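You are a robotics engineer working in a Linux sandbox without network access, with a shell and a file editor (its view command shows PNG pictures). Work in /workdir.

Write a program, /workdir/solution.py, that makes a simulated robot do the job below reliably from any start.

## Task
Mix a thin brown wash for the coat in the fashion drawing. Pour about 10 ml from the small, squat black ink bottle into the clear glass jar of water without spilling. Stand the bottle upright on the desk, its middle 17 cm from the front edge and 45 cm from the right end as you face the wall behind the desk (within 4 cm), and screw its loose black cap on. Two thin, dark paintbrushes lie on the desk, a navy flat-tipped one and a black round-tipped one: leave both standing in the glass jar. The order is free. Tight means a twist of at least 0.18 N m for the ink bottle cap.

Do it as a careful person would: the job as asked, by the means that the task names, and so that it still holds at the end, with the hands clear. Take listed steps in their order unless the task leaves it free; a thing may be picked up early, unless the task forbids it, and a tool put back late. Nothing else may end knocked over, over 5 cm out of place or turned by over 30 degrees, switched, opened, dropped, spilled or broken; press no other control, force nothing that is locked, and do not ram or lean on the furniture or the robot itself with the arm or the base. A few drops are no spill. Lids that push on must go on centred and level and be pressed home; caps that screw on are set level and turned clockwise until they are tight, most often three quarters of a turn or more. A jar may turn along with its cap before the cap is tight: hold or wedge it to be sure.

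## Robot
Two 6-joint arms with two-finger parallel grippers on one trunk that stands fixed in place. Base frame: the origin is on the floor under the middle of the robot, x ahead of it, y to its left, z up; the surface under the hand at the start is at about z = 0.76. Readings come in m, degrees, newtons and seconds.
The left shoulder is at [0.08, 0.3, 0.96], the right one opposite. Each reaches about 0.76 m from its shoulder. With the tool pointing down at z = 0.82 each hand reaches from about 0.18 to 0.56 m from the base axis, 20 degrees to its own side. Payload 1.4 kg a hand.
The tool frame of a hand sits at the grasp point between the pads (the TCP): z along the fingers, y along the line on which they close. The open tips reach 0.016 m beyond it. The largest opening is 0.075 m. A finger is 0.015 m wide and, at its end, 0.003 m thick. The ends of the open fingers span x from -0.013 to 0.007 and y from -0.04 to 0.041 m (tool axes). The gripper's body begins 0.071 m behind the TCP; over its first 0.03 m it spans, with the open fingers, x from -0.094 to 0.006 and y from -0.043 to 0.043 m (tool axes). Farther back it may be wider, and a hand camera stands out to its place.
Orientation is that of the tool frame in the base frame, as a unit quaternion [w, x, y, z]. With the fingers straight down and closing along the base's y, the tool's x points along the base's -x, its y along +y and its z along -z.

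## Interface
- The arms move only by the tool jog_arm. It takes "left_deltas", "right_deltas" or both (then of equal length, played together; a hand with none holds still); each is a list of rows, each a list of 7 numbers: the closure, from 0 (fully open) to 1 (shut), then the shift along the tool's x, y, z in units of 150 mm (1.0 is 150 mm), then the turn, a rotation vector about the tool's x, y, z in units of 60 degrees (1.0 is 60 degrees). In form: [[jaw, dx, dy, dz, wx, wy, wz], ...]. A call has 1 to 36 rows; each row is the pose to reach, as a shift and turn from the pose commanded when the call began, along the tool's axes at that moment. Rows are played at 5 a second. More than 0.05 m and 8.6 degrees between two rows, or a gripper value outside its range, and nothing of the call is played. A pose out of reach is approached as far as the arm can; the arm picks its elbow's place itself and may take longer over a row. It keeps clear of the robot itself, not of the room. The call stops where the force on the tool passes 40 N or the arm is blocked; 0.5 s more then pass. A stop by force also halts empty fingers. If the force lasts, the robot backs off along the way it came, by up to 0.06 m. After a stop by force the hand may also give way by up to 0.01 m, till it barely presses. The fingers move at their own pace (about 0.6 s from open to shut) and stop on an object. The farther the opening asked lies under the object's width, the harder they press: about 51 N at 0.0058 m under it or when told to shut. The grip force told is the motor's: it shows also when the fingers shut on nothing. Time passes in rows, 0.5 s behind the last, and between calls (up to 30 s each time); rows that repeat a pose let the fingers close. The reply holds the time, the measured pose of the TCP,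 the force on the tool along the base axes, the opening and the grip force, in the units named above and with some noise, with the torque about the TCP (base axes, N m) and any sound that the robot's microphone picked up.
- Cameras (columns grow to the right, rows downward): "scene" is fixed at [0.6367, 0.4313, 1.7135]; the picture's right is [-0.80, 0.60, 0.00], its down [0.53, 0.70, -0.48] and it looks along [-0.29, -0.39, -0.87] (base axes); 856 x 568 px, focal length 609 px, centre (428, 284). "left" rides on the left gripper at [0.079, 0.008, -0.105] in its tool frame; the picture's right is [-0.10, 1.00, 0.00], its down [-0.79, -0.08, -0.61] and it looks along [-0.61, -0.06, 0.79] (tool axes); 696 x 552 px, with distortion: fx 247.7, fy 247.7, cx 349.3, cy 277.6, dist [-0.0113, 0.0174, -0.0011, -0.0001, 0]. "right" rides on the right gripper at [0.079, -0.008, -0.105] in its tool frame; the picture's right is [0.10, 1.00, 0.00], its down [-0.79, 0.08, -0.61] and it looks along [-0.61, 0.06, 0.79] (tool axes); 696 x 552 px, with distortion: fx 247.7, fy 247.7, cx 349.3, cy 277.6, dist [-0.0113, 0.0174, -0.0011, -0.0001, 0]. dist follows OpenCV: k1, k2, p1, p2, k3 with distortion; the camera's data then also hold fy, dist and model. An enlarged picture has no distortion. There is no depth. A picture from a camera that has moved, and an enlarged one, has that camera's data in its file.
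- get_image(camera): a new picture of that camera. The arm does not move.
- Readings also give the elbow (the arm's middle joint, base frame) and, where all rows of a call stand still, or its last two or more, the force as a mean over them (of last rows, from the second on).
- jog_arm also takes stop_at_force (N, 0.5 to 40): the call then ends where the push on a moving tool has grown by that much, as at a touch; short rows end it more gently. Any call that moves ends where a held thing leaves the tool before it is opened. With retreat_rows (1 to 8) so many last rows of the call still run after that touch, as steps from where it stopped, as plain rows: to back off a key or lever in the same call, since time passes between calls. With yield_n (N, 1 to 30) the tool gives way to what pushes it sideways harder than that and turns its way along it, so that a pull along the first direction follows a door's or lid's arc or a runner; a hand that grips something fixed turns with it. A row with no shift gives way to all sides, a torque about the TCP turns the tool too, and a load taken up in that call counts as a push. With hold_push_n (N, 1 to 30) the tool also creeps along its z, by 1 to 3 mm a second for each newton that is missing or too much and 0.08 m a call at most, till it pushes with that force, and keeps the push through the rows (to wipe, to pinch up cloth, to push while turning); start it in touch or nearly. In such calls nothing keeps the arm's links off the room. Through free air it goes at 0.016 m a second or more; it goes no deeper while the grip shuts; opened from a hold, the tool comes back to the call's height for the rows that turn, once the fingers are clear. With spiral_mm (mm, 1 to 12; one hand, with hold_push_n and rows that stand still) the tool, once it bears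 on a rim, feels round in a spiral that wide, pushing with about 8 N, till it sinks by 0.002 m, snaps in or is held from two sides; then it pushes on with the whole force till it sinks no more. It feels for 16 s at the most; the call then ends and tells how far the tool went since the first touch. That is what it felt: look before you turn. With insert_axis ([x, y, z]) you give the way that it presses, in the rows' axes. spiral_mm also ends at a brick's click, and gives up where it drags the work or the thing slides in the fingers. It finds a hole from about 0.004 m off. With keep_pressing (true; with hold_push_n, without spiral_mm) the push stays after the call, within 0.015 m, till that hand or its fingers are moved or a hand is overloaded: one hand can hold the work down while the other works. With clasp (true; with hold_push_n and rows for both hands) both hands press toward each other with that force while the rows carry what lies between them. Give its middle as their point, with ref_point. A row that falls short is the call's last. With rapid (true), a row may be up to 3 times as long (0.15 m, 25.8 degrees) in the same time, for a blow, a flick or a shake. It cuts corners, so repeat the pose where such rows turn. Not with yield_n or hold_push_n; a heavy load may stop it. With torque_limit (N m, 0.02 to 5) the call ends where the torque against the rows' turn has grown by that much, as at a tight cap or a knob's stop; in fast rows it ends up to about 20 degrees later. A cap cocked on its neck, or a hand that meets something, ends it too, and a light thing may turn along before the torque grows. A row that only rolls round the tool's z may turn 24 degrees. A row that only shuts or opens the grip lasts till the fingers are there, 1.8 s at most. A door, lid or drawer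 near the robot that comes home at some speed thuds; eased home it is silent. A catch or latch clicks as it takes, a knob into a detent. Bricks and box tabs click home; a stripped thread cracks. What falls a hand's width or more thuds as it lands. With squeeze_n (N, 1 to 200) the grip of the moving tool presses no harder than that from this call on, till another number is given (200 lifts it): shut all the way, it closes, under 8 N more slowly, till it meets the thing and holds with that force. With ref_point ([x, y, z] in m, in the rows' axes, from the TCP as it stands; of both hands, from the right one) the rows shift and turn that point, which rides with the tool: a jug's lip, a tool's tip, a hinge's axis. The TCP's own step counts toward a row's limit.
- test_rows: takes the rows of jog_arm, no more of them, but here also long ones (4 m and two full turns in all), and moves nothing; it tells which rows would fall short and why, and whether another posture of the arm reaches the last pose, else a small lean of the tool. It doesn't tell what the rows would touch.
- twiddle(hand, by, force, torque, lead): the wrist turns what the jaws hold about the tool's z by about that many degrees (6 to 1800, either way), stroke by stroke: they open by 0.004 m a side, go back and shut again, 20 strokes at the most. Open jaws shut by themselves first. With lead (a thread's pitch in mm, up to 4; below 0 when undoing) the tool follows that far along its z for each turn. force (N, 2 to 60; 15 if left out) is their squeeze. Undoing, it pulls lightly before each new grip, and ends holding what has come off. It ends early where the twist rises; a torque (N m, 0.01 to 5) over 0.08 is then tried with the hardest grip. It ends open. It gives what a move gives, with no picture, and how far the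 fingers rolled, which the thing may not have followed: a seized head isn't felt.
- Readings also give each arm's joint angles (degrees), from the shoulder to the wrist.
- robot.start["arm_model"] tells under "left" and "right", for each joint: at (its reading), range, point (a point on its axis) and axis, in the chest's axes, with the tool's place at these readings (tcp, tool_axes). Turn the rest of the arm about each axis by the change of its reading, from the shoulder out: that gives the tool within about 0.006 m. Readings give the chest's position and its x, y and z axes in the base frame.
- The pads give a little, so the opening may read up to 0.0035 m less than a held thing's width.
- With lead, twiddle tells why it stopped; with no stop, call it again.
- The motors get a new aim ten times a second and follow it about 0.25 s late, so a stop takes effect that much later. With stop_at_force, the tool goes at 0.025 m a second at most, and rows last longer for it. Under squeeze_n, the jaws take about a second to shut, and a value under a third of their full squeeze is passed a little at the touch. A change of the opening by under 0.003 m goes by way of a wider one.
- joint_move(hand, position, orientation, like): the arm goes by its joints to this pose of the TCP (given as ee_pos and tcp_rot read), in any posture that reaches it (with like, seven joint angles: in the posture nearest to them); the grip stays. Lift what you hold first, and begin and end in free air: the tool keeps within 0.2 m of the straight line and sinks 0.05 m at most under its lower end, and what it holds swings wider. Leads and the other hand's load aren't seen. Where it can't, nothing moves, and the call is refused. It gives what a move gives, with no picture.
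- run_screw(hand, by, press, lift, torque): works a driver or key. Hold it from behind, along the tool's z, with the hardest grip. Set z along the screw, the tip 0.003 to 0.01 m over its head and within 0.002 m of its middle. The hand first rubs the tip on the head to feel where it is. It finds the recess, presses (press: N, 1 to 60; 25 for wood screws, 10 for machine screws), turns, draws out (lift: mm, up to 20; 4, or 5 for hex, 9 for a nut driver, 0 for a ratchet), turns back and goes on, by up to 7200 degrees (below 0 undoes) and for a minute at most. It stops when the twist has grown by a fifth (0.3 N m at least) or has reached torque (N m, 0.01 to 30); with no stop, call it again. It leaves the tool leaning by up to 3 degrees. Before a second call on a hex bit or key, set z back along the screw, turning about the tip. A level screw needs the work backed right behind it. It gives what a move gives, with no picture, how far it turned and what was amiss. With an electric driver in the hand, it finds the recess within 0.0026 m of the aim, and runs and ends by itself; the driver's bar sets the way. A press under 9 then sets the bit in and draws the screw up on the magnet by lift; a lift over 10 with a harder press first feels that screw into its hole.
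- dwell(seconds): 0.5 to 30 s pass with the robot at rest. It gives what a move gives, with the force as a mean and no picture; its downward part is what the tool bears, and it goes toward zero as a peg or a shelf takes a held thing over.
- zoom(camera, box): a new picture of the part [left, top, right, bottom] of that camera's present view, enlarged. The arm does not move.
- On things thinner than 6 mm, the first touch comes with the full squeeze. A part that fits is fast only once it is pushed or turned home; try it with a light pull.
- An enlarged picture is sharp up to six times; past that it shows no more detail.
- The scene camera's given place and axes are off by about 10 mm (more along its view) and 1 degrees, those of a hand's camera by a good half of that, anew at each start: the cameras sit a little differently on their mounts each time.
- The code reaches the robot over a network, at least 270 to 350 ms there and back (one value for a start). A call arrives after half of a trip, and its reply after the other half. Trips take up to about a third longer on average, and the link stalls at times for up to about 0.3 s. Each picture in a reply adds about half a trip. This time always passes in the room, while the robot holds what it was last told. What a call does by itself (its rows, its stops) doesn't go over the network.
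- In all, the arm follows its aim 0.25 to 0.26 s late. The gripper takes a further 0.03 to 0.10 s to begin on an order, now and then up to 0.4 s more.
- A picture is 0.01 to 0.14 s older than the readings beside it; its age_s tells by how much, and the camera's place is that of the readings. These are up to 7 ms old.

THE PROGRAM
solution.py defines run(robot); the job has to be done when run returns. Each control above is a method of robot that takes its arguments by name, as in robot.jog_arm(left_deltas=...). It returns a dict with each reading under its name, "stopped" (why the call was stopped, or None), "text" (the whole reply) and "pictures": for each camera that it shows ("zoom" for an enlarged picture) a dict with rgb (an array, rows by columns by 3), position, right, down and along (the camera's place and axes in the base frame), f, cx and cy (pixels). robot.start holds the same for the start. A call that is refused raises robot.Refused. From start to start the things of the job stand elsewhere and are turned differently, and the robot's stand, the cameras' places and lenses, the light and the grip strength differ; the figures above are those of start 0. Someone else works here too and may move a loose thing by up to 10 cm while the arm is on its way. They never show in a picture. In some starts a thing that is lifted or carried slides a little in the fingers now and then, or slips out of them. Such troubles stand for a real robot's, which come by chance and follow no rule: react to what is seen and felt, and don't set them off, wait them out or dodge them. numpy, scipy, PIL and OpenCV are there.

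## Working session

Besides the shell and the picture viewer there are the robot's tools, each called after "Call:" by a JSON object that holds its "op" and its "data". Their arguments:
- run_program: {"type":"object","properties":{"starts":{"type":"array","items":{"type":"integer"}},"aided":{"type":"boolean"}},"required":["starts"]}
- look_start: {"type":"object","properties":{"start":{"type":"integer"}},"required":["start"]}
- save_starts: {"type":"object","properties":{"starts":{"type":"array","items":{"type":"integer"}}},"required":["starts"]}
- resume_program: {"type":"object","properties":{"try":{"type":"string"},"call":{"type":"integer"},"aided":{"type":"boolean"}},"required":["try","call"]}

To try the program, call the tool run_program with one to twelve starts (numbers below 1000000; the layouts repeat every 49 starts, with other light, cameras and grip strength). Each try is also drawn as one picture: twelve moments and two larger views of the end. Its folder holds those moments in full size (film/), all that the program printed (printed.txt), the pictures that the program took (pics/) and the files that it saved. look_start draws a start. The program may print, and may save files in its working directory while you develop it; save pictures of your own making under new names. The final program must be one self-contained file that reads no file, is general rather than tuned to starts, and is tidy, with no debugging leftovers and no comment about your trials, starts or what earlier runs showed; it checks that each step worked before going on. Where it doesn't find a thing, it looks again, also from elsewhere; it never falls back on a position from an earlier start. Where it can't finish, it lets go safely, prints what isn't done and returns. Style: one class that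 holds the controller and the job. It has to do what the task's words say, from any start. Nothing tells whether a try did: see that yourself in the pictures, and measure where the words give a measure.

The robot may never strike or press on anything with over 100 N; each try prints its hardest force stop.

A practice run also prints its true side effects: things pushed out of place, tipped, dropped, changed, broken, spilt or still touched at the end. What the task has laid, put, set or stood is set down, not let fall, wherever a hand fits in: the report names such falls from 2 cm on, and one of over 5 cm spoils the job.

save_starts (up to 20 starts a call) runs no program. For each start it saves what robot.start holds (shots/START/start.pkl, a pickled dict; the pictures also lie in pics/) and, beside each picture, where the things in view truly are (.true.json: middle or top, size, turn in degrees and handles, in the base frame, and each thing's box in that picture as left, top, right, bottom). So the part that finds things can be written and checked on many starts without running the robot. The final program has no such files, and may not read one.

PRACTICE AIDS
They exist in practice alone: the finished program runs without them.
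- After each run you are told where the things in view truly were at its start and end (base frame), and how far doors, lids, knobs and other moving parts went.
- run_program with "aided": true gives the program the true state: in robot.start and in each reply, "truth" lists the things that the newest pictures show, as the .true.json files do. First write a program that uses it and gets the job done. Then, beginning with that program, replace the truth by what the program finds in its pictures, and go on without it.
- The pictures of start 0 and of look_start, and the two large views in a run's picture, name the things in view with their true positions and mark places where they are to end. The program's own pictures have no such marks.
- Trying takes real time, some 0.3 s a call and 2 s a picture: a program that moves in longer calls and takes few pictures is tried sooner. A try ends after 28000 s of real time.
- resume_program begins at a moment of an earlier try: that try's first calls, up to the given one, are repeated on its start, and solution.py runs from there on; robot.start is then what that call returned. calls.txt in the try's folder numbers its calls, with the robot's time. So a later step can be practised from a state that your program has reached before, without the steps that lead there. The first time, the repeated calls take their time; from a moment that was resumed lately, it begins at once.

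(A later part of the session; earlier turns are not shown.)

```bash
cd /workdir && cat src/10_head.py src/20_geom.py src/30_vision.py
```

```text
"""Mix an ink wash: pour the ink, cap the bottle and stand it at its place, stand two brushes in the jar.

The arms' readings are off by degrees, so the job begins with a survey: the hand cameras are located against
the grain of the desk as the scene camera sees it, which calibrates all cameras and both arms in one frame.
Lengths are in metres, angles in degrees, poses are 4 x 4 matrices in the base frame.
"""
from itertools import islice, product
from types import SimpleNamespace

import cv2
import numpy as np
from scipy import ndimage
from scipy.optimize import least_squares
from scipy.spatial.distance import cdist
from scipy.spatial.transform import Rotation

EX, EY, EZ = np.eye(3)
DESK = 0.76

# The robot.
SIDE = {'left': 1, 'right': -1}
OTHER = {'left': 'right', 'right': 'left'}
LINKS = (((0.02, 0, 0), EY), ((0, 0, 0.264), EY), ((-0.06, 0, 0.245), EY), ((0, 0, 0.074), EX), ((0, 0, 0.1663), EZ))
JOINT_AXES = (2, 1, 1, 1, 0, 2)
TCP_OFFSET = 0.044
LIMITS = np.array([[-120, 120], [-88, 118], [20, 175], [-88, 88], [-88, 88], [-118, 118]], float)
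FRICTION = np.array([0.15, 0.6, 0.43, 0.32, 0.28, 0.3])      # how far a joint rests short of its aim
STIFFNESS = np.radians([80, 80, 80, 10, 10, 10])             # N m per degree
SAG = np.array([0, 0.07, 0.05, 0.5, 0.3, 0])                 # unread bending per N m of gravity
PLAY = np.array([0, 0.05, 0.0, 0.12, 0.04, 0])               # unread play that gravity takes up
MASSES = ((1, (0, 0, 0.13), 1.2), (2, (-0.05, 0, 0.125), 0.8), (3, (0, 0, 0.05), 0.4), (4, (0, 0, 0.03), 0.35),
          (5, (0, 0, -0.09), 0.6))
OPEN = 0.075
TIP, PAD = 0.016, np.array([-0.002, 0, 0.007])                # the fingers' end, and the middle of their pads
FINGER_TIPS = np.array([[0.006, -0.039, 0.0155], [0.006, 0.039, 0.0155]])
# Usual errors of an arm: joint zeros, turn and shift of its camera, turn and shift of its foot (degrees, mm).
ERROR_MEAN = np.r_[0, -0.1, -0.2, np.zeros(10), -0.9, 0, 0, 0, -2.5]
ERROR_SPREAD = np.r_[0.35, 0.35, 0.55, 2.8, 2, 2, 0.5, 0.5, 0.5, 5, 5, 9, 0.2, 0.3, 0.2, 12, 2, 3]
SLACK = 0.14                                                 # unread play of the first joint

# The room: boxes in the desk's frame that the arms keep out of (lamps, tall things at the back, wall, trolley).
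KEEP_OUT = (((0.24, 0.1, 1.215), (2, 0.53, 3)), ((0.24, 1.5, 1.1), (2, 3, 3)), ((0.52, -2, 0), (2, 3, DESK + 0.11)),
            ((0.39, -2, 0), (2, 0.35, DESK + 0.07)), ((0.64, -2, 0), (2, 3, 3)), ((0.1, -2, 0), (2, -0.03, DESK + 0.12)))

# The things. Turned shapes are (radius, height) from the bottom up; the bottle's is its black part above the label.
BOTTLE = np.array([(0, 24), (22.7, 24), (22.7, 27), (21.5, 30), (18.5, 33.5), (14, 36.3), (10.5, 37.5), (10.5, 48),
                   (0, 48)]) / 1000
CAPPED = np.r_[BOTTLE[:6], np.array([(13.3, 36.6), (13.3, 49.3), (12.6, 50), (0, 50)]) / 1000]
CAP = np.array([(0, 0), (12.6, 0), (13.3, 0.7), (13.3, 12), (0, 12)]) / 1000
JAR_RADIUS, JAR_HEIGHT, JAR_MOUTH, JAR_FLOOR, WATER_RADIUS = 0.04, 0.108, 0.031, 0.007, 0.0375
# From the tip of the bristles: where the ferrule begins, where the dark handle begins and ends, the whole length.
BRUSHES = {'black brush': (0.012, 0.043, 0.16, 0.16), 'navy brush': (0.01, 0.045, 0.192, 0.201)}
BRUSH_RADIUS = 0.0023
BOTTLE_WIDTH, BOTTLE_HEIGHT, CAPPED_HEIGHT, LIP = 0.0454, 0.048, 0.05, np.array([-0.0095, 0, 0.048])
CAP_WIDTH, CAP_HEIGHT, BITE = 0.0266, 0.012, 0.0105          # the fingers reach so far down the cap's side
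POSTS = {'jar': (0.042, DESK + 0.11), 'bottle': (0.024, DESK + 0.051), 'cap': (0.014, DESK + 0.012)}
WIDTHS = {'bottle': BOTTLE_WIDTH, 'cap': CAP_WIDTH, **{name: 2 * BRUSH_RADIUS for name in BRUSHES}}
SQUEEZES = {'bottle': 55, 'cap': 45, **dict.fromkeys(BRUSHES, 35)}
WEIGHTS = {'bottle': 0.9}
CLEARANCE = 0.017                                            # the fingers open by so much more than a thing's width
# Balls (place along the thing's axis, radius) that cover a thing in the hand.
COVERS = {'bottle': np.array([(0.022, 0.032)]), 'cap': np.array([(0.006, 0.015)]),
          **{name: np.c_[np.linspace(0, sizes[3], 15), np.full(15, 0.004)] for name, sizes in BRUSHES.items()}}
HIGH_FLOOR, LOW_FLOOR = DESK + 0.13, DESK + 0.008    # how low the arms go before and after the things are known

# The job.
GOAL = np.array([0.17, 0.45, DESK])                  # the bottle's place in the desk's frame
POUR_TILT = 90.5                                     # at which about 10 ml have left the bottle
TIGHT = 0.4                                          # N m, with a margin for the wrist's friction
THREAD = 400                                         # more than the cap turns from the neck to its seat
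DRAG = 0.08                                          # how far a cap out of reach is drawn at a time
STROKE = 14                                          # how far the cap can be turned either way beside a second hand
HEADINGS = np.arange(-180, 180, 15.0)
PATIENCE = 2800                                      # seconds after which nothing is tried anew


# ---------------------------------------------------------------- geometry

def unit(v):
    v = np.asarray(v, float)
    return v / np.linalg.norm(v, axis=-1, keepdims=True)


def rot(axis, angle):
    """Rotation matrices about one axis, for any array of angles."""
    k = np.cross(np.eye(3), unit(axis))
    a = np.radians(np.asarray(angle, float))[..., None, None]
    return np.eye(3) + np.sin(a) * k + (1 - np.cos(a)) * (k @ k)


def turn_of(R):
    return np.degrees(Rotation.from_matrix(R).as_rotvec())


def turned(vector):
    return Rotation.from_rotvec(np.radians(vector)).as_matrix()


def pose(R=np.eye(3), p=np.zeros(3)):
    R, p = np.asarray(R, float), np.asarray(p, float)
    T = np.zeros(np.broadcast_shapes(R.shape[:-2], p.shape[:-1]) + (4, 4))
    T[..., :3, :3], T[..., :3, 3], T[..., 3, 3] = R, p, 1
    return T


def inv(T):
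    Rt = np.swapaxes(T[..., :3, :3], -1, -2)
    return pose(Rt, -(Rt @ T[..., :3, 3:])[..., 0])


def apply(T, points):
    """Carries a point, or rows of points, by one pose or by many."""
    points = np.asarray(points, float)
    if points.ndim == 1:
        return T[..., :3, :3] @ points + T[..., :3, 3]
    return points @ np.swapaxes(T[..., :3, :3], -1, -2) + T[..., None, :3, 3]


def shifted(T, step):
    return pose(p=step) @ T


def pivot(R, point):
    return pose(p=point) @ pose(R) @ pose(p=-np.asarray(point, float))


def between(A, B, n):
    """n + 1 poses from A to B, on a straight line."""
    t = np.linspace(0, 1, n + 1)[:, None]
    return pose(turned(t * turn_of(B[:3, :3] @ A[:3, :3].T)) @ A[:3, :3], A[:3, 3] + t * (B[:3, 3] - A[:3, 3]))


def leaning(heading, lean):
    """Tool axes with the fingers down, closing level, and leaning toward a heading, the camera behind them."""
    return rot(EZ, heading) @ rot(EY, 180 - np.asarray(lean, float))


def heading_of(v):
    return np.degrees(np.arctan2(v[..., 1], v[..., 0]))


def wrap(angle):
    return (angle + 180) % 360 - 180


def grid(*axes):
    return [a.ravel() for a in np.meshgrid(*axes, indexing='ij')]


def on_desk(xy, height=0.0):
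    xy = np.asarray(xy, float)[..., :2]
    return np.concatenate([xy, np.full(xy.shape[:-1] + (1,), DESK + height)], -1)


# ---------------------------------------------------------------- the arms

def shoulder(hand):
    return np.array([0.06, 0.3 * SIDE[hand], 0.96])


def chain(hand, q):
    """The frames of the six joints and of the TCP."""
    q = np.asarray(q, float)
    frames = [pose(rot(EZ, q[..., 0]), shoulder(hand))]
    for j, (offset, axis) in enumerate(LINKS):
        frames.append(frames[-1] @ pose(rot(axis, q[..., j + 1]), offset))
    return frames + [frames[-1] @ pose(p=TCP_OFFSET * EX)]


def forward(hand, q):
    return chain(hand, q)[-1]


def inverse(hand, T):
    """Joint angles, elbow up, for poses of the TCP; NaN where the arm is too short."""
    R = T[..., :3, :3]
    w = T[..., :3, 3] - TCP_OFFSET * R[..., 0] - LINKS[4][0][2] * R[..., 2] - shoulder(hand)
    q1 = heading_of(w)
    L = rot(EZ, -q1) @ R
    q5 = -np.degrees(np.arcsin(np.clip(L[..., 1, 2], -1, 1)))
    pitch = np.arctan2(L[..., 0, 2], L[..., 2, 2])
    q6 = heading_of((rot(EX, -q5) @ rot(EY, -np.degrees(pitch)) @ L)[..., 0])
    r = np.hypot(w[..., 0], w[..., 1]) - LINKS[0][0][0] - LINKS[3][0][2] * np.sin(pitch)
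    h = w[..., 2] - LINKS[3][0][2] * np.cos(pitch)
    a, b = LINKS[1][0][2], np.linalg.norm(LINKS[2][0])
    c = (r * r + h * h - a * a - b * b) / (2 * a * b)
    bend = np.arccos(np.where(np.abs(c) <= 1, c, np.nan))
    q2 = np.degrees(np.arctan2(r, h) - np.arctan2(b * np.sin(bend), a + b * c))
    q3 = np.degrees(bend + np.arctan2(-LINKS[2][0][0], LINKS[2][0][2]))
    return np.stack([q1, q2, q3, wrap(np.degrees(pitch) - q2 - q3), q5, q6], -1)


def joint_room(q):
    """Degrees left to the nearest joint end."""
    return np.nan_to_num(np.minimum(q - LIMITS[:, 0], LIMITS[:, 1] - q).min(-1), nan=-99)


def sag(hand, q):
    """The bending under the arm's own weight that the joint readings miss."""
    frames = chain(hand, q)
    torque = np.zeros(np.shape(q))
    for link, centre, mass in MASSES:
        point = apply(frames[link], centre)
        for j in range(1, link + 1):
            moment = np.cross(point - frames[j][..., :3, 3], -9.81 * mass * EZ)
            torque[..., j] += (moment * frames[j][..., :3, JOINT_AXES[j]]).sum(-1)
    return SAG * torque + PLAY * np.tanh(torque / 0.02)


def bending(hand, q):
    """How far each joint must be led for the TCP to press down with one newton."""
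    frames = chain(hand, q)
    return np.stack([(np.cross(frames[-1][..., :3, 3] - frame[..., :3, 3], -EZ) * frame[..., :3, axis]).sum(-1)
                     for frame, axis in zip(frames, JOINT_AXES)], -1) / STIFFNESS


def camera_mount(hand):
    along = unit([-0.6096, -0.0597 * SIDE[hand], 0.7905])
    right = np.array([-0.0975 * SIDE[hand], 0.9952, 0])
    right = unit(right - along * (along @ right))
    return pose(np.c_[right, np.cross(along, right), along], (0.0793, 0.0078 * SIDE[hand], -0.105))


def finger_points(opening):
    """Points all over the two wedge-shaped fingers, in the tool frame."""
    points = []
    for z in (0.016, 0.009, 0.0, -0.01, -0.024, -0.038, -0.054):
        back = np.interp(z, (-0.054, -0.038, 0.016), (-0.096, -0.058, -0.007))
        thick = np.interp(z, (-0.052, -0.01, 0.016), (0.027, 0.0065, 0.003))
        for x in np.linspace(back, 0.006, 2 + int((0.006 - back) / 0.016)):
            points += [(x, s * (opening / 2 + t), z) for s in (-1, 1) for t in (0, thick)]
    return np.array(points)


def hand_balls(hand, opening):
    """The hand as balls (x, y, z, radius) in the tool frame: fingers, body, motor and camera."""
    fingers = finger_points(opening)
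    balls = [(x, y, -0.077, 0.013) for x in np.linspace(-0.088, -0.003, 5) for y in np.linspace(-0.034, 0.034, 4)]
    balls += [(x, s * (opening / 2 + 0.02), -0.063, 0.01) for x in np.linspace(-0.09, 0, 5) for s in (-1, 1)]
    balls += [(-0.044, 0, z, 0.032) for z in (-0.11, -0.135, -0.16)] + [(-0.084, 0, -0.098, 0.018)]
    balls += [(x, 0.004 * SIDE[hand], -0.124, 0.009) for x in np.linspace(-0.005, 0.065, 6)]
    balls += [(0.0865, (0.008 + y) * SIDE[hand], -0.123, 0.0165) for y in (-0.005, 0.005)]
    return np.r_[np.c_[fingers, np.zeros(len(fingers))], balls]


ARM_BALLS = ((4, (-0.035, 0, 0), 0.04), (4, (-0.072, 0, 0), 0.04), (3, (0, 0, 0), 0.05), (3, (0, 0, 0.035), 0.045),
             (2, (-0.06, 0, 0.19), 0.04), (2, (-0.06, 0, 0.14), 0.04), (2, (-0.06, 0, 0.09), 0.042),
             (2, (-0.05, 0, 0.04), 0.05), (2, (0, 0, 0), 0.055))


def post_distance(points, centre, radius, top):
    """Distance to an upright cylinder that stands on the desk."""
    out = np.hypot(points[..., 0] - centre[0], points[..., 1] - centre[1]) - radius
    up = points[..., 2] - top
    return np.hypot(np.maximum(out, 0), np.maximum(up, 0)) + np.minimum(np.maximum(out, up), 0)


def box_distance(points, low, high):
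    d = np.maximum(np.asarray(low) - points, points - np.asarray(high))
    return np.linalg.norm(np.maximum(d, 0), axis=-1) + np.minimum(d.max(-1), 0)


def cap_at(top, heading=0.0):
    """The frame of a cap with its opening down."""
    return pose(leaning(heading, 0), top)


def placings(spots):
    """The motions that carry a thing from the origin to each spot, turned by each of the headings."""
    return pose(rot(EZ, HEADINGS), spots[:, None] * (1, 1, 0)).reshape(-1, 4, 4)


def pinches(point, R):
    """Tool poses with these axes that put the fingers' lowest corners on either side of a point."""
    corner = np.clip(-4 * R[..., 2, :1], -1, 1) * 0.006 * EX + TIP * EZ
    return pose(R, point - (R @ corner[..., None])[..., 0])


def between_pads(T):
    """A turned thing's pose in the tool frame, once the pads have centred it and set it across their line."""
    z = unit(T[:3, 2] * (1, 0, 1))
    return pose(np.c_[np.cross(EY, z), EY, z], T[:3, 3] * (1, 0, 1))


def tilt_of(T):
    """How far a frame's z is off the vertical, up or down."""
    return np.degrees(np.arccos(np.minimum(np.abs(T[..., 2, 2]), 1)))


def backed(T, back, up=0.0):
    """A tool pose drawn back along its fingers, and raised."""
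    return shifted(T @ pose(p=-back * EZ), up * EZ)


def around(point, radius):
    return point + radius * np.r_[np.eye(3), -np.eye(3)]


def hover(T):
    """Where a hand waits before it closes in on the desk."""
    return backed(T, 0.04, 0.02)


def lifted(T):
    """Where a hand is with a thing just off the desk."""
    return backed(T, 0.016, 0.016)


def aside(T):
    """Where a leaning hand waits to slide in level with the desk."""
    return shifted(T, 0.012 * EZ - 0.075 * unit(T[..., :3, 2] * (1, 1, 0)))


# ---------------------------------------------------------------- pictures

def make_view(picture, T=None):
    """A picture with its lens and pose, and with its colours sorted."""
    if T is None:
        u, _, v = np.linalg.svd(np.c_[picture['right'], picture['down'], picture['along']])
        T = pose(u @ v, picture['position'])
    rgb = np.asarray(picture['rgb'])
    log = np.log(cv2.GaussianBlur(rgb.astype(np.float32), (0, 0), 0.8) + 4)
    red, yellow = log[..., 0] - log[..., 1], log[..., 1] - log[..., 2]
    desk = (red > 0.1) & (red < 0.56) & (yellow > 0.54) & (log[..., 0] > 4.1)
    grey = rgb.astype(np.float32) @ np.float32([0.35, 0.5, 0.15]) + 5
    bright = grey / desk_level(grey, desk, np.percentile(grey, 70))
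    pale = 1 - yellow / desk_level(yellow, desk, 0.75)
    return SimpleNamespace(
        rgb=rgb, T=T, f=picture['f'], centre=np.array([picture['cx'], picture['cy']]) - 0.5,
        dist=np.asarray(picture.get('dist', np.zeros(5)), float), hand=None, clear=np.ones(rgb.shape[:2], bool),
        desk=desk, light=np.log(grey), bright=bright, dark=np.clip((0.8 - bright) / 0.5, 0, 1), red=red,
        pale=pale, watery=np.clip(pale / 0.24, 0, 1) * np.clip((0.8 - pale) / 0.15, 0, 1) * (bright > 0.5))


def desk_level(image, desk, default):
    """The value that an image has on the bare desk around each pixel."""
    usual = np.median(image[desk]) if desk.mean() > 0.01 else default
    mask = desk.astype(np.float32)
    total, count = (cv2.GaussianBlur(cv2.resize(a, None, fx=0.125, fy=0.125, interpolation=cv2.INTER_AREA), (0, 0), 5)
                    for a in (image * mask, mask))
    return cv2.resize((total + 0.03 * usual) / (count + 0.03), image.shape[::-1])


def project(view, points):
    """Pixels of points in the base frame; far outside the picture for points that it cannot show."""
    X = (np.asarray(points, float) - view.T[:3, 3]) @ view.T[:3, :3]
    z = np.maximum(X[..., 2], 1e-4)
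    x, y = X[..., 0] / z, X[..., 1] / z
    r = np.minimum(x * x + y * y, 4.0)
    k1, k2, p1, p2, _ = view.dist
    g = 1 + k1 * r + k2 * r * r
    uv = np.stack([x * g + 2 * p1 * x * y + p2 * (r + 2 * x * x), y * g + p1 * (r + 2 * y * y) + 2 * p2 * x * y], -1)
    return np.where((r < 4.0)[..., None], view.centre + view.f * uv, -9999.0)


def rays(view, uv):
    """Directions, in the camera's frame, through pixels."""
    n = (np.asarray(uv, float).reshape(-1, 1, 2) - view.centre) / view.f
    n = cv2.undistortPoints(n, np.eye(3), view.dist).reshape(-1, 2)
    return np.c_[n, np.ones(len(n))]


def hit(T, directions, height=0.0):
    """Where a camera's rays meet a level plane."""
    d = directions @ T[:3, :3].T
    return T[:3, 3] + d * ((DESK + height - T[2, 3]) / d[:, 2])[:, None]


def sample(image, uv, outside=0.0):
    """An image's values at pixels of any shape."""
    flat = np.asarray(uv, np.float32).reshape(-1, 2)
    padded = np.zeros((-(-len(flat) // 1024) * 1024, 2), np.float32)
    padded[:len(flat)] = flat
    values = cv2.remap(np.asarray(image, np.float32), padded.reshape(-1, 1024, 2), None, cv2.INTER_LINEAR,
                       borderValue=(outside,) * 4)
    return values.reshape((-1,) + image.shape[2:])[:len(flat)].reshape(uv.shape[:-1] + image.shape[2:])


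def make_plan(low, high, step):
    """A top-down grid on the desk's plane."""
    x, y = np.meshgrid(np.arange(low[0], high[0], step), np.arange(low[1], high[1], step), indexing='ij')
    return SimpleNamespace(low=np.array(low[:2], float), step=step, points=on_desk(np.stack([x, y], -1)))


def cells(plan, points):
    """Where points lie in an image on a grid, as its pixels."""
    return ((points[..., :2] - plan.low) / plan.step)[..., ::-1]


def search_plan(desk, step, near=None, depth=0.54):
    """A grid whose cells are marked where a thing can be within reach, or near a given place."""
    low, high = ((0.0, -0.85), (0.9, 0.85)) if near is None else (near[:2] - 0.24, near[:2] + 0.24)
    plan = make_plan(low, high, step)
    x, y, _ = np.moveaxis(apply(inv(desk), plan.points), -1, 0)
    far = np.min([np.linalg.norm((plan.points - shoulder(hand))[..., :2], axis=-1) for hand in SIDE], axis=0)
    plan.allowed = (x > 0.005) & (x < depth) & (y > 0.02) & (far < 0.82)
    if near is not None:
        plan.allowed &= np.linalg.norm((plan.points - near)[..., :2], axis=-1) < 0.17
    return plan


def footprint(view, points):
    """The size of a pixel on the desk."""
    d = points - view.T[:3, 3]
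    far = np.linalg.norm(d, axis=-1)
    return far / view.f * np.maximum(d @ view.T[:3, 2] / far, 0) ** 1.5 / np.sqrt(np.abs(d[..., 2]) / far)


def blur_within(image, mask, sigma):
    mask = mask.astype(np.float32)
    return cv2.GaussianBlur(image * mask, (0, 0), sigma) / np.maximum(cv2.GaussianBlur(mask, (0, 0), sigma), 1e-4)


def grain(view, plan):
    """The fine pattern of the bare desk from above, and where the view shows it."""
    uv = project(view, plan.points)
    bare = cv2.erode((view.desk & view.clear).astype(np.uint8), np.ones((5, 5), np.uint8))
    mask = (sample(bare, uv) > 0.99) & (footprint(view, plan.points) < 0.003)
    light = sample(view.light, uv)
    pattern = blur_within(light, mask, 0.0012 / plan.step) - blur_within(light, mask, 0.005 / plan.step)
    return np.clip(pattern, -0.025, 0.025) * mask, mask


def match_patches(pattern, mask, reference, half, reach, stride):
    """Pairs of cells at which patches of one pattern recur in another."""
    pairs = []
    filled = cv2.blur(mask.astype(np.float32), (2 * half + 1,) * 2)
    for i, j in zip(*grid(np.arange(half, mask.shape[0] - half, stride), np.arange(half, mask.shape[1] - half, stride))):
        if filled[i, j] < 0.7:
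            continue
        i0, j0 = max(i - half - reach, 0), max(j - half - reach, 0)
        window = reference[i0:i + half + reach + 1, j0:j + half + reach + 1]
        if np.count_nonzero(window) < 0.3 * window.size:
            continue
        r = cv2.matchTemplate(window + 1e-4, pattern[i - half:i + half + 1, j - half:j + half + 1], cv2.TM_CCORR_NORMED)
        a, b = np.unravel_index(r.argmax(), r.shape)
        if r[a, b] > 0.3 and 0 < a < r.shape[0] - 1 and 0 < b < r.shape[1] - 1:
            da = (r[a - 1, b] - r[a + 1, b]) / (2 * (r[a - 1, b] - 2 * r[a, b] + r[a + 1, b]) - 1e-9)
            db = (r[a, b - 1] - r[a, b + 1]) / (2 * (r[a, b - 1] - 2 * r[a, b] + r[a, b + 1]) - 1e-9)
            pairs.append((i, j, i0 + half + a + da, j0 + half + b + db))
    return np.array(pairs).reshape(-1, 4)


def nudged(T, x):
    """A pose turned about its own origin by x[:3] degrees and shifted by x[3:] millimetres."""
    return pose(turned(x[:3]) @ T[:3, :3], T[:3, 3] + np.asarray(x[3:]) / 1000)


def fit_camera(T, directions, points):
    """The camera pose near T whose rays meet the desk at the points, the misses in mm, and the fit's sharpness."""
    for _ in range(4):
        trials = np.array([(hit(nudged(T, x), directions) - points)[:, :2].ravel() * 1000
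                           for x in np.r_[np.zeros((1, 6)), 0.01 * np.eye(6)]])
        weight = 1 / np.sqrt(1 + (trials[0] / max(2 * np.median(np.abs(trials[0])), 0.4)) ** 2)
        J = (trials[1:] - trials[0]).T / 0.01 * weight[:, None]
        T = nudged(T, -np.linalg.solve(J.T @ J + 1e-3 * np.eye(6), J.T @ (trials[0] * weight)))
    return T, (hit(T, directions) - points)[:, :2].ravel() * 1000, J.T @ J


def locate(view, plan, reference, rough):
    """Moves a view to the pose at which it matches the desk's grain; gives the matches, or None."""
    begun = view.T
    stages = ((22, 75, 30, 0.005),) * rough + ((20, 14, 20, 0.002), (16, 4, 14, 0.0012))
    for half, reach, stride, tolerance in stages:
        pairs = match_patches(*grain(view, plan), reference, half, reach, stride)
        seen, true = plan.low + pairs[:, :2] * plan.step, plan.low + pairs[:, 2:] * plan.step
        good = cv2.findHomography(seen, true, cv2.RANSAC, tolerance, maxIters=4000)[1] if len(pairs) >= 10 else None
        if good is None or good.sum() < 9:
            view.T = begun
            return None
        good = good.ravel() > 0
        directions, points = (on_desk(seen[good]) - view.T[:3, 3]) @ view.T[:3, :3], on_desk(true[good])
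        view.T, _, sharpness = fit_camera(view.T, directions, points)
    if len(points) < 30:
        view.T = begun
        return None
    keep = np.linspace(0, len(points) - 1, min(len(points), 150)).astype(int)
    spread = np.sqrt(np.diag(np.linalg.inv(sharpness + 1e-3 * np.eye(6)))) * 0.8
    return SimpleNamespace(directions=directions[keep], points=points[keep], spread=spread)


def finger_tips(views, hand):
    """Rays to the tips of the open fingers, which stay dark while the desk passes behind them."""
    view = SimpleNamespace(**{**vars(views[0]), 'T': camera_mount(hand)})
    light = np.percentile([v.light - np.median(v.light[v.desk]) for v in views], 75, axis=0)
    light = cv2.resize(np.exp(light).astype(np.float32), None, fx=4, fy=4, interpolation=cv2.INTER_CUBIC)
    tips = []
    for u, v in project(view, FINGER_TIPS):
        left, top = int(4 * (u - 45)), int(4 * (v - 45))
        part = light[top:top + 400, left:left + 360]
        dark = part < (np.percentile(part, 3) + np.median(part[:40])) / 2
        labels, count = ndimage.label(dark)
        sizes = ndimage.sum(dark, labels, np.arange(1, count + 1))
        rows, columns = np.nonzero(labels == 1 + np.argmax(sizes))
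        near = rows <= rows.min() + 4
        tips.append(((left + columns[near].mean() + 0.5) / 4 - 0.5, (top + rows.min()) / 4 - 0.5))
    return rays(view, tips)
```

```bash
cd /workdir && cat src/40_find.py src/42_things.py
```

```text
# ---------------------------------------------------------------- finding things

def find_desk(views):
    """The desk's frame (front right corner, x toward the wall, y to the left), and whether the right end was seen."""
    plan = make_plan((-0.5, -1.3), (1.5, 1.0), 0.005)
    bare, shown = np.zeros(plan.points.shape[:2]), np.zeros(plan.points.shape[:2])
    for view in views:
        uv = project(view, plan.points)
        weight = (footprint(view, plan.points) < 0.008) / (footprint(view, plan.points) + 0.002)
        bare += weight * sample(view.desk, uv)
        shown += weight * sample(view.clear & (view.desk | (view.light > np.median(view.light[view.desk]) - 0.8)), uv)
    desk = ndimage.binary_opening(bare > np.maximum(0.5 * shown, 1), iterations=3)
    labels, count = ndimage.label(desk)
    desk = np.isin(labels, 1 + np.nonzero(ndimage.sum(desk, labels, np.arange(1, count + 1)) > 200)[0])
    beyond = (shown > 1) & (bare < 0.2 * shown)
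    rim = plan.points[ndimage.binary_dilation(beyond, iterations=2) & desk & ~ndimage.binary_erosion(desk)][:, :2]
    inside = plan.points[desk][::3, :2]
    if len(inside) < 500:
        raise RuntimeError('the desk is not in view')

    def edge(normal):
        offset = np.percentile(inside @ normal, 0.3)
        along = rim @ normal
        on = np.abs(along - offset) < 0.008
        return on.sum(), np.median(along[on]) - 0.8 * plan.step if on.any() else offset, rim[on]

    def support(angle):
        count, offset, _ = edge(rot(EZ, angle)[:2, 0])
        return (count + 0.5 * edge(rot(EZ, angle)[:2, 1])[0]) * (offset > 0.05)

    angle = max(np.arange(-62, 62, 0.5), key=support)
    front = edge(rot(EZ, angle)[:2, 0])[2] @ rot(EZ, angle)[:2, :2]
    angle -= np.degrees(np.polyfit(front[:, 1], front[:, 0], 1)[0])
    R = rot(EZ, angle)
    count, right, _ = edge(R[:2, 1])
    return pose(R, R @ (edge(R[:2, 0])[1], right, 0)), count > 20


def pixel_size(view, points):
    return np.linalg.norm(points - view.T[:3, 3], axis=-1) / view.f


def shown(view, points, posts=()):
    """Whether a view shows points: within the picture, not behind an arm and not behind one of the posts."""
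    seen = sample(view.clear, project(view, points)) > 0.99
    for centre, radius, top in posts:
        ray = view.T[:3, 3] - points
        share = ((centre - points)[..., :2] * ray[..., :2]).sum(-1) / (ray[..., :2] ** 2).sum(-1)
        share = np.clip(share, 0, np.maximum((top - points[..., 2]) / np.maximum(ray[..., 2], 1e-3), 0))
        seen &= np.linalg.norm((points + share[..., None] * ray - centre)[..., :2], axis=-1) > radius
    return seen


def from_above(views, plan, height, names, posts=()):
    """The views' images on a level plane, averaged by their sharpness there, and where any view shows it."""
    points = plan.points + height * EZ
    total, count = np.zeros((len(names),) + points.shape[:2], np.float32), np.zeros(points.shape[:2], np.float32)
    for view in views:
        inside = np.argwhere(sample(view.clear, project(view, points[::8, ::8])) > 0)
        if not len(inside):
            continue
        part = tuple(slice(max(8 * a - 8, 0), 8 * b + 9) for a, b in zip(inside.min(0), inside.max(0)))
        p = points[part]
        steep = unit(view.T[:3, 3] - p)[..., 2]
        weight = shown(view, p, posts) * (steep > 0.3) * steep ** 2 / (footprint(view, p) * 1000 + 0.7) ** 2
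        uv = project(view, p)
        count[part] += weight
        for image, name in zip(total, names):
            image[part] += weight * sample(getattr(view, name), uv)
    return *(total / np.maximum(count, 1e-6)), count > 0.01


def ring_mean(image, known, plan, inner, outer):
    """Means over a ring around each cell; zero where too little of the ring is known."""
    steps = np.arange(-int(outer / plan.step), int(outer / plan.step) + 1) * plan.step
    radius = np.hypot(steps[:, None], steps)
    kernel = ((radius >= inner) & (radius <= outer)).astype(np.float32)
    total, count = (cv2.filter2D(a.astype(np.float32), -1, kernel / kernel.sum(), borderType=cv2.BORDER_CONSTANT)
                    for a in (image * known, known))
    return total / np.maximum(count, 0.75)


def peaks(score, plan, least, count=4):
    tops = np.argwhere((score == ndimage.maximum_filter(score, int(0.04 / plan.step))) & (score > least) & plan.allowed)
    return [plan.points[i, j] for i, j in sorted(tops, key=lambda cell: -score[tuple(cell)])[:count]]


def outline(view, T, profile):
    """Points on the outline of a turned shape at T, and the directions that lead out of it across the view."""
    eye = apply(inv(T), view.T[:3, 3])
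    out = unit(np.diff(profile, axis=0)[:, ::-1] * (1, -1))
    around = rot(EZ, np.arange(0, 360, 6.0))[:, :, 0]
    facing = out[:, :1] * (around @ eye - profile[:-1, :1]) + out[:, 1:] * (eye[2] - profile[:-1, 1:]) > 0
    convex = out[:-1, 0] * out[1:, 1] - out[:-1, 1] * out[1:, 0] > 0
    i, j = np.nonzero((facing[:-1] != facing[1:]) & convex[:, None])
    parts = [(profile[i + 1], out[i] + out[i + 1], around[j], np.cross(EZ, around[j]))]
    for a, b, n in zip(profile, profile[1:], out):
        cosine = (n @ a - n[1] * eye[2]) / (n[0] * np.hypot(*eye[:2]) + 1e-12)
        for side in (-1, 1) if abs(cosine) < 1 else ():
            way = rot(EZ, heading_of(eye) + side * np.degrees(np.arccos(cosine)))[:, 0]
            places = np.linspace(a, b, 3 + int(np.linalg.norm(b - a) / 0.0013))[1:-1]
            parts.append((places, *(np.tile(v, (len(places), 1)) for v in (n, way, (b - a)[0] * way + (b - a)[1] * EZ))))
    place, normal, way, tangent = (np.concatenate(column) for column in zip(*parts))
    points = place[:, :1] * way + place[:, 1:] * EZ
    across = unit(np.cross(points - eye, tangent))
    across *= np.sign((across * (normal[:, :1] * way + normal[:, 1:] * EZ)).sum(1))[:, None]
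    sight = (points + 0.001 * across)[:, None] + unit(points - eye)[:, None] * np.linspace(-0.05, 0.05, 41)[:, None]
    free = np.all(np.hypot(sight[..., 0], sight[..., 1]) >= np.interp(sight[..., 2], *profile[1:-1].T[::-1], 0, 0), 1)
    return apply(T, points[free]), across[free] @ T[:3, :3].T


def edges(view, image, points, across, reach, least):
    """How far along the given directions an image falls most steeply; NaN where it falls by less than least."""
    pixel = np.median(pixel_size(view, points))
    step = max(pixel / 2, reach / 30, 0.00012)
    n = int(reach / step) + 1
    uv = project(view, points[:, None] + np.arange(-n - 4, n + 5)[:, None] * step * across[:, None])
    values = sample(image, uv)
    fall = -ndimage.gaussian_filter1d(values, 1.3, order=1)[:, 3:-3]
    k = 1 + np.argmax(fall[:, 1:-1] * (1 - 0.4 * np.linspace(-1, 1, 2 * n + 1) ** 2), axis=1)
    rows = np.arange(len(k))
    a, b, c = (fall[rows, k + d] for d in (-1, 0, 1))
    offset = (k - n - 1 + np.clip((a - c) / np.minimum(2 * (a - 2 * b + c), -1e-9), -0.5, 0.5)) * step
    visible = sample(view.clear, uv)[rows[:, None], k[:, None] + np.arange(7)].min(1) > 0.99
    return np.where(visible & (values[rows, k] - values[rows, k + 6] > least), offset, np.nan), visible, pixel


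def fit_shape(views, T, profile, spread, reach, image='dark', least=0.3):
    """Moves a turned shape onto its outline in the views, by turns and shifts along its own axes whose likely
    sizes are spread (degrees, mm). Gives its pose and the share of the visible outline that was found."""
    spread, moved, found, total = np.maximum(spread, 1e-4), np.zeros(6), 0, 0
    for scale in (1, 0.6, 0.35, 0.2, 0.2):
        rows, found, total = [], 0, 0
        for view in views:
            points, across = outline(view, T, profile)
            if shown(view, points).sum() < 6:
                continue
            offset, visible, pixel = edges(view, getattr(view, image), points, across, max(reach * scale, 0.0012), least)
            good, noise = ~np.isnan(offset), np.hypot(0.25, 500 * pixel)
            local, way = apply(inv(T), points[good]) * 1000, across[good] @ T[:3, :3]
            rows.append(np.c_[np.radians(np.cross(local, way)), way, offset[good] * 1000] / noise)
            found += (np.abs(offset[good]) < 0.0006 + 0.5 * pixel).sum() / noise
            total += max(visible.sum(), 0.4 * len(points)) / noise
        if sum(map(len, rows)) < 12:
            return T, 0.0
        rows, x = np.concatenate(rows), np.zeros(6)
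        for _ in range(8):
            miss = rows[:, 6] - rows[:, :6] @ x
            weight = 0.2 / (1 + (miss / max(1.5 * np.median(np.abs(miss)), 0.7)) ** 2) ** 2
            J = rows[:, :6] * weight[:, None]
            x = np.linalg.solve(J.T @ rows[:, :6] + np.diag(spread ** -2.0), J.T @ rows[:, 6] - moved / spread ** 2)
        T, moved = T @ pose(turned(x[:3]), x[3:] / 1000), moved + x
    return T, found / total


def best_shape(views, places, profile, spread, reach, needed, **options):
    fits = [fit_shape(views, pose(p=place), profile, spread, reach, **options) for place in places]
    T, support = max(fits, key=lambda fit: fit[1], default=(None, 0))
    return T[:3, 3] if support > needed else None


def find_bottle(views, plan, profile, posts=()):
    """The foot of the ink bottle: a black dome with desk around it."""
    dark, desk, known = from_above(views, plan, 0.028, ('dark', 'desk'), posts)
    score = np.minimum(ring_mean(dark, known, plan, 0, 0.014), ring_mean(dark, known, plan, 0.014, 0.02))
    score *= 1 - ring_mean(dark, known, plan, 0.028, 0.038)
    score *= np.minimum(ring_mean(desk, known, plan, 0.032, 0.05) / 0.35, 1)
    return best_shape(views, peaks(score, plan, 0.45), profile, (0, 0, 0, 10, 10, 0), 0.007, 0.5)


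def find_cap(views, plan, posts=()):
    """The pose of the cap, a low black ring, with z toward its opening, in which a pale liner shows."""
    dark, desk, known = from_above(views, plan, 0.007, ('dark', 'desk'), posts)
    score = ring_mean(dark, known, plan, 0.006, 0.0125) * (1 - ring_mean(dark, known, plan, 0.017, 0.023))
    score *= np.minimum(ring_mean(desk, known, plan, 0.018, 0.032) / 0.3, 1)
    foot = best_shape(views, peaks(score, plan, 0.42), CAP, (0, 0, 0, 10, 10, 0), 0.005, 0.45)
    if foot is None:
        return None
    inside = make_plan(foot - 0.012, foot + 0.012, 0.0005)
    bright, radius = from_above(views, inside, 0.008, ('bright',))[0], np.linalg.norm(inside.points - foot, axis=-1)
    open_up = bright[radius < 0.004].mean() - bright[np.abs(radius - 0.0095) < 0.0015].mean() > 0.18
    return pose(p=foot) if open_up else cap_at(foot + CAP_HEIGHT * EZ)


def find_jar(views, plan, level=None, guesses=()):
    """The middle of the water's surface, which is greyer than the desk seen through the glass around it."""
    places = list(guesses)
    for height in (0.045, 0.06, 0.075) if level is None else (level - DESK,):
        watery, desk, known = from_above(views, plan, height, ('watery', 'desk'))
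        score = ring_mean(watery, known, plan, 0, 0.034) * (1 - ring_mean(watery, known, plan, 0.043, 0.065))
        score *= np.minimum(ring_mean(desk, known, plan, 0.05, 0.08) / 0.35, 1)
        places += [place + height * EZ for place in peaks(score, plan, 0.3, 3)]
    surface = np.array([(0, -0.0001), (WATER_RADIUS, -0.0001), (WATER_RADIUS, 0), (0, 0)])
    return best_shape(views, places, surface, (0, 0, 0, 10, 10, 10 if level is None else 0.5), 0.012, 0.35,
                      image='pale', least=0.06)


def rod(begin, end):
    return np.array([(0, begin), (BRUSH_RADIUS, begin), (BRUSH_RADIUS, end), (0, end)])


def lying(point, direction):
    """The frame of a brush that lies on the desk: z along it, x up."""
    direction = unit(direction * (1, 1, 0))
    return pose(np.c_[EZ, np.cross(direction, EZ), direction], on_desk(point, BRUSH_RADIUS))


def rod_pattern(views, T, along, posts=()):
    """Along a frame's z: the brightness across a thin rod against its background, how much paler its middle is,
    and where these are known."""
    points = apply(T, along[:, None] * EZ)
    offsets = np.array([-7, -6, -3.4, -1.4, -0.7, 0, 0.7, 1.4, 3.4, 6, 7]) / 1000
    total, count = np.zeros((2, len(along), len(offsets))), np.zeros(len(along))
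    for view in views:
        across = np.cross(T[:3, 2], unit(points - view.T[:3, 3]))
        strip = points[:, None] + offsets[:, None] * unit(across)[:, None]
        bright, pale = (sample(image, project(view, strip)) for image in (view.bright, view.pale))
        behind = np.minimum(bright[:, :2].mean(1), bright[:, -2:].mean(1))
        weight = shown(view, strip, posts).all(1) * (behind > 0.5) * np.linalg.norm(across, axis=1)
        weight = weight / (pixel_size(view, points) * 1000 + 0.4) ** 3
        total += weight[:, None] * np.array([bright / np.maximum(behind, 0.5)[:, None], pale])
        count += weight
    bright, pale = total / np.maximum(count, 1e-9)[:, None]
    return bright[:, 2:-2], pale[:, 4:-4].mean(1) - pale[:, [0, -1]].max(1), count > 0.02


def match_brush(views, T, name, reach, posts=()):
    """Slides a brush's pattern along a frame's z. Gives the frame at the bristles' tip and the length that fits."""
    ferrule, handle, end, length = BRUSHES[name]
    along = np.arange(-reach - 0.015, reach + length + 0.015, 0.001)
    across, pale, known = rod_pattern(views, T, along, posts)
    core = ndimage.uniform_filter1d(across[:, 2:-2].mean(1), 3)
    dark = np.clip((0.62 - across[:, 1:-1].min(1)) / 0.12, -1, 1)
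    if (known & (dark > 0)).sum() < 50:
        return T, -1.0
    thin = np.clip((across[:, [0, -1]].mean(1) - 0.68) / 0.08, -1, 1)
    metal = np.minimum((core - np.percentile(core[known & (dark > 0)], 40) - 0.06) / 0.06,
                       np.maximum(pale - 0.25, 0.72 - core) / 0.1)
    signs = (np.minimum(-dark, 0), np.zeros(len(along)), np.clip(metal, -1, 1), np.minimum(dark, thin),
             np.clip((core - 1.2) / 0.15, -1, 1))
    s = np.arange(-0.015, length + 0.0145, 0.001)
    part = np.select([s < -0.002, s < ferrule, s < handle, s < end, s < length], range(5), 0)
    sums = np.array([np.correlate(sign * known, 1.0 * (part == k), 'valid') for k, sign in enumerate(signs)]) / 1000
    gain = ndimage.uniform_filter1d((2, 0, 1.5, 1, 1.5) @ sums, 3)
    k = np.argmax(gain)
    return T @ pose(p=(along[k] + 0.015) * EZ), gain[k] if sums[2, k] > -0.004 else 0.0


def align_brush(views, T, name, reach):
    return fit_shape(views, T, rod(*BRUSHES[name][1:3]), (3, 0, 0, 0, 4, 0), reach, least=0.2)[0]


def find_brushes(views, plan, names, posts=()):
    """The frames of brushes on the desk, by name: thin dark rods with a paler ferrule at the bristles' end."""
    bright, known = from_above(views, plan, BRUSH_RADIUS, ('bright',), posts)
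    bright = np.where(known, np.minimum(bright, 1), 0).astype(np.float32)
    beside = cv2.morphologyEx(bright, cv2.MORPH_CLOSE, cv2.getStructuringElement(cv2.MORPH_ELLIPSE, (11, 11)))
    thin = ((bright < 0.72 * beside) & (beside > 0.65) & known & plan.allowed).astype(np.uint8)
    segments = cv2.HoughLinesP(thin, 1, np.pi / 360, 35, minLineLength=45, maxLineGap=6)
    ends = [plan.points[s[1::2], s[0::2]] for s in ([] if segments is None else segments.reshape(-1, 4))]
    lines, fits = [], {name: [(0.1, None, name)] for name in names}
    for a, b in sorted(ends, key=lambda pair: -np.linalg.norm(pair[0] - pair[1])):
        if len(lines) > 24 or any(np.all(np.abs(apply(inv(T), [a, b])[:, 1:]) < (0.005, 0.16)) for T in lines):
            continue
        half = np.linalg.norm(b - a) / 2
        line = fit_shape(views, lying((a + b) / 2, b - a), rod(-half, half), (4, 0, 0, 0, 4, 0), 0.004, least=0.2)[0]
        lines.append(line)
        for name, way in product(names, (line[:3, 2], -line[:3, 2])):
            T, gain = match_brush(views, lying(line[:3, 3] - 0.1 * way, way), name, 0.1, posts)
            if sample(plan.allowed, cells(plan, apply(T, [(0, 0, 0.02), (0, 0, 0.06)]))).all():
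                fits[name].append((gain, T, len(lines)))
    choices = [choice for choice in product(*fits.values()) if len({fit[2] for fit in choice}) == len(choice)]
    best = max(choices, key=lambda choice: sum(fit[0] for fit in choice))
    return {name: align_brush(views, T, name, 0.002) for name, (_, T, _) in zip(names, best) if T is not None}


def find_standing(views, jar):
    """The frames, at the tips, of up to two thin dark handles that lean on the jar's rim."""
    azimuth, skew, tilt = grid(np.arange(0, 360, 3), np.arange(-48, 49, 6), np.arange(4, 36, 2))
    R = rot(EZ, azimuth + skew) @ rot(EY, tilt)
    rim = jar + (JAR_MOUTH - BRUSH_RADIUS) * rot(EZ, azimuth)[..., 0] + JAR_HEIGHT * EZ
    tips = rim - R[..., 2] * (JAR_HEIGHT - JAR_FLOOR) / R[:, 2, 2:]
    poses = pose(R, tips)[np.linalg.norm((tips - jar)[:, :2], axis=1) < WATER_RADIUS + 0.002]
    points = apply(poses, np.linspace(0.075, 0.156, 18)[:, None] * EZ)
    scores = []
    for view in views:
        size = 2 * int(0.006 / pixel_size(view, jar + JAR_HEIGHT * EZ)) + 3
        beside = cv2.morphologyEx(view.bright, cv2.MORPH_CLOSE, cv2.getStructuringElement(cv2.MORPH_ELLIPSE, (size, size)))
        thin = cv2.GaussianBlur(np.clip(2 - 2 * view.bright / beside, 0, 1), (0, 0), size / 14)
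        scores.append(sample(np.where(view.clear, thin, 0.2), project(view, points), 0.2))
    scores, found = np.array(scores), []
    for _ in range(2):
        score = np.sqrt(np.maximum(scores.mean(2), 0)).mean(0) ** 2
        if score.max() < 0.4:
            break
        found.append(poses[np.argmax(score)])
        scores[:, np.linalg.norm(apply(inv(found[-1]), points)[..., :2], axis=-1) < 0.004] = 0.1
    return found
```

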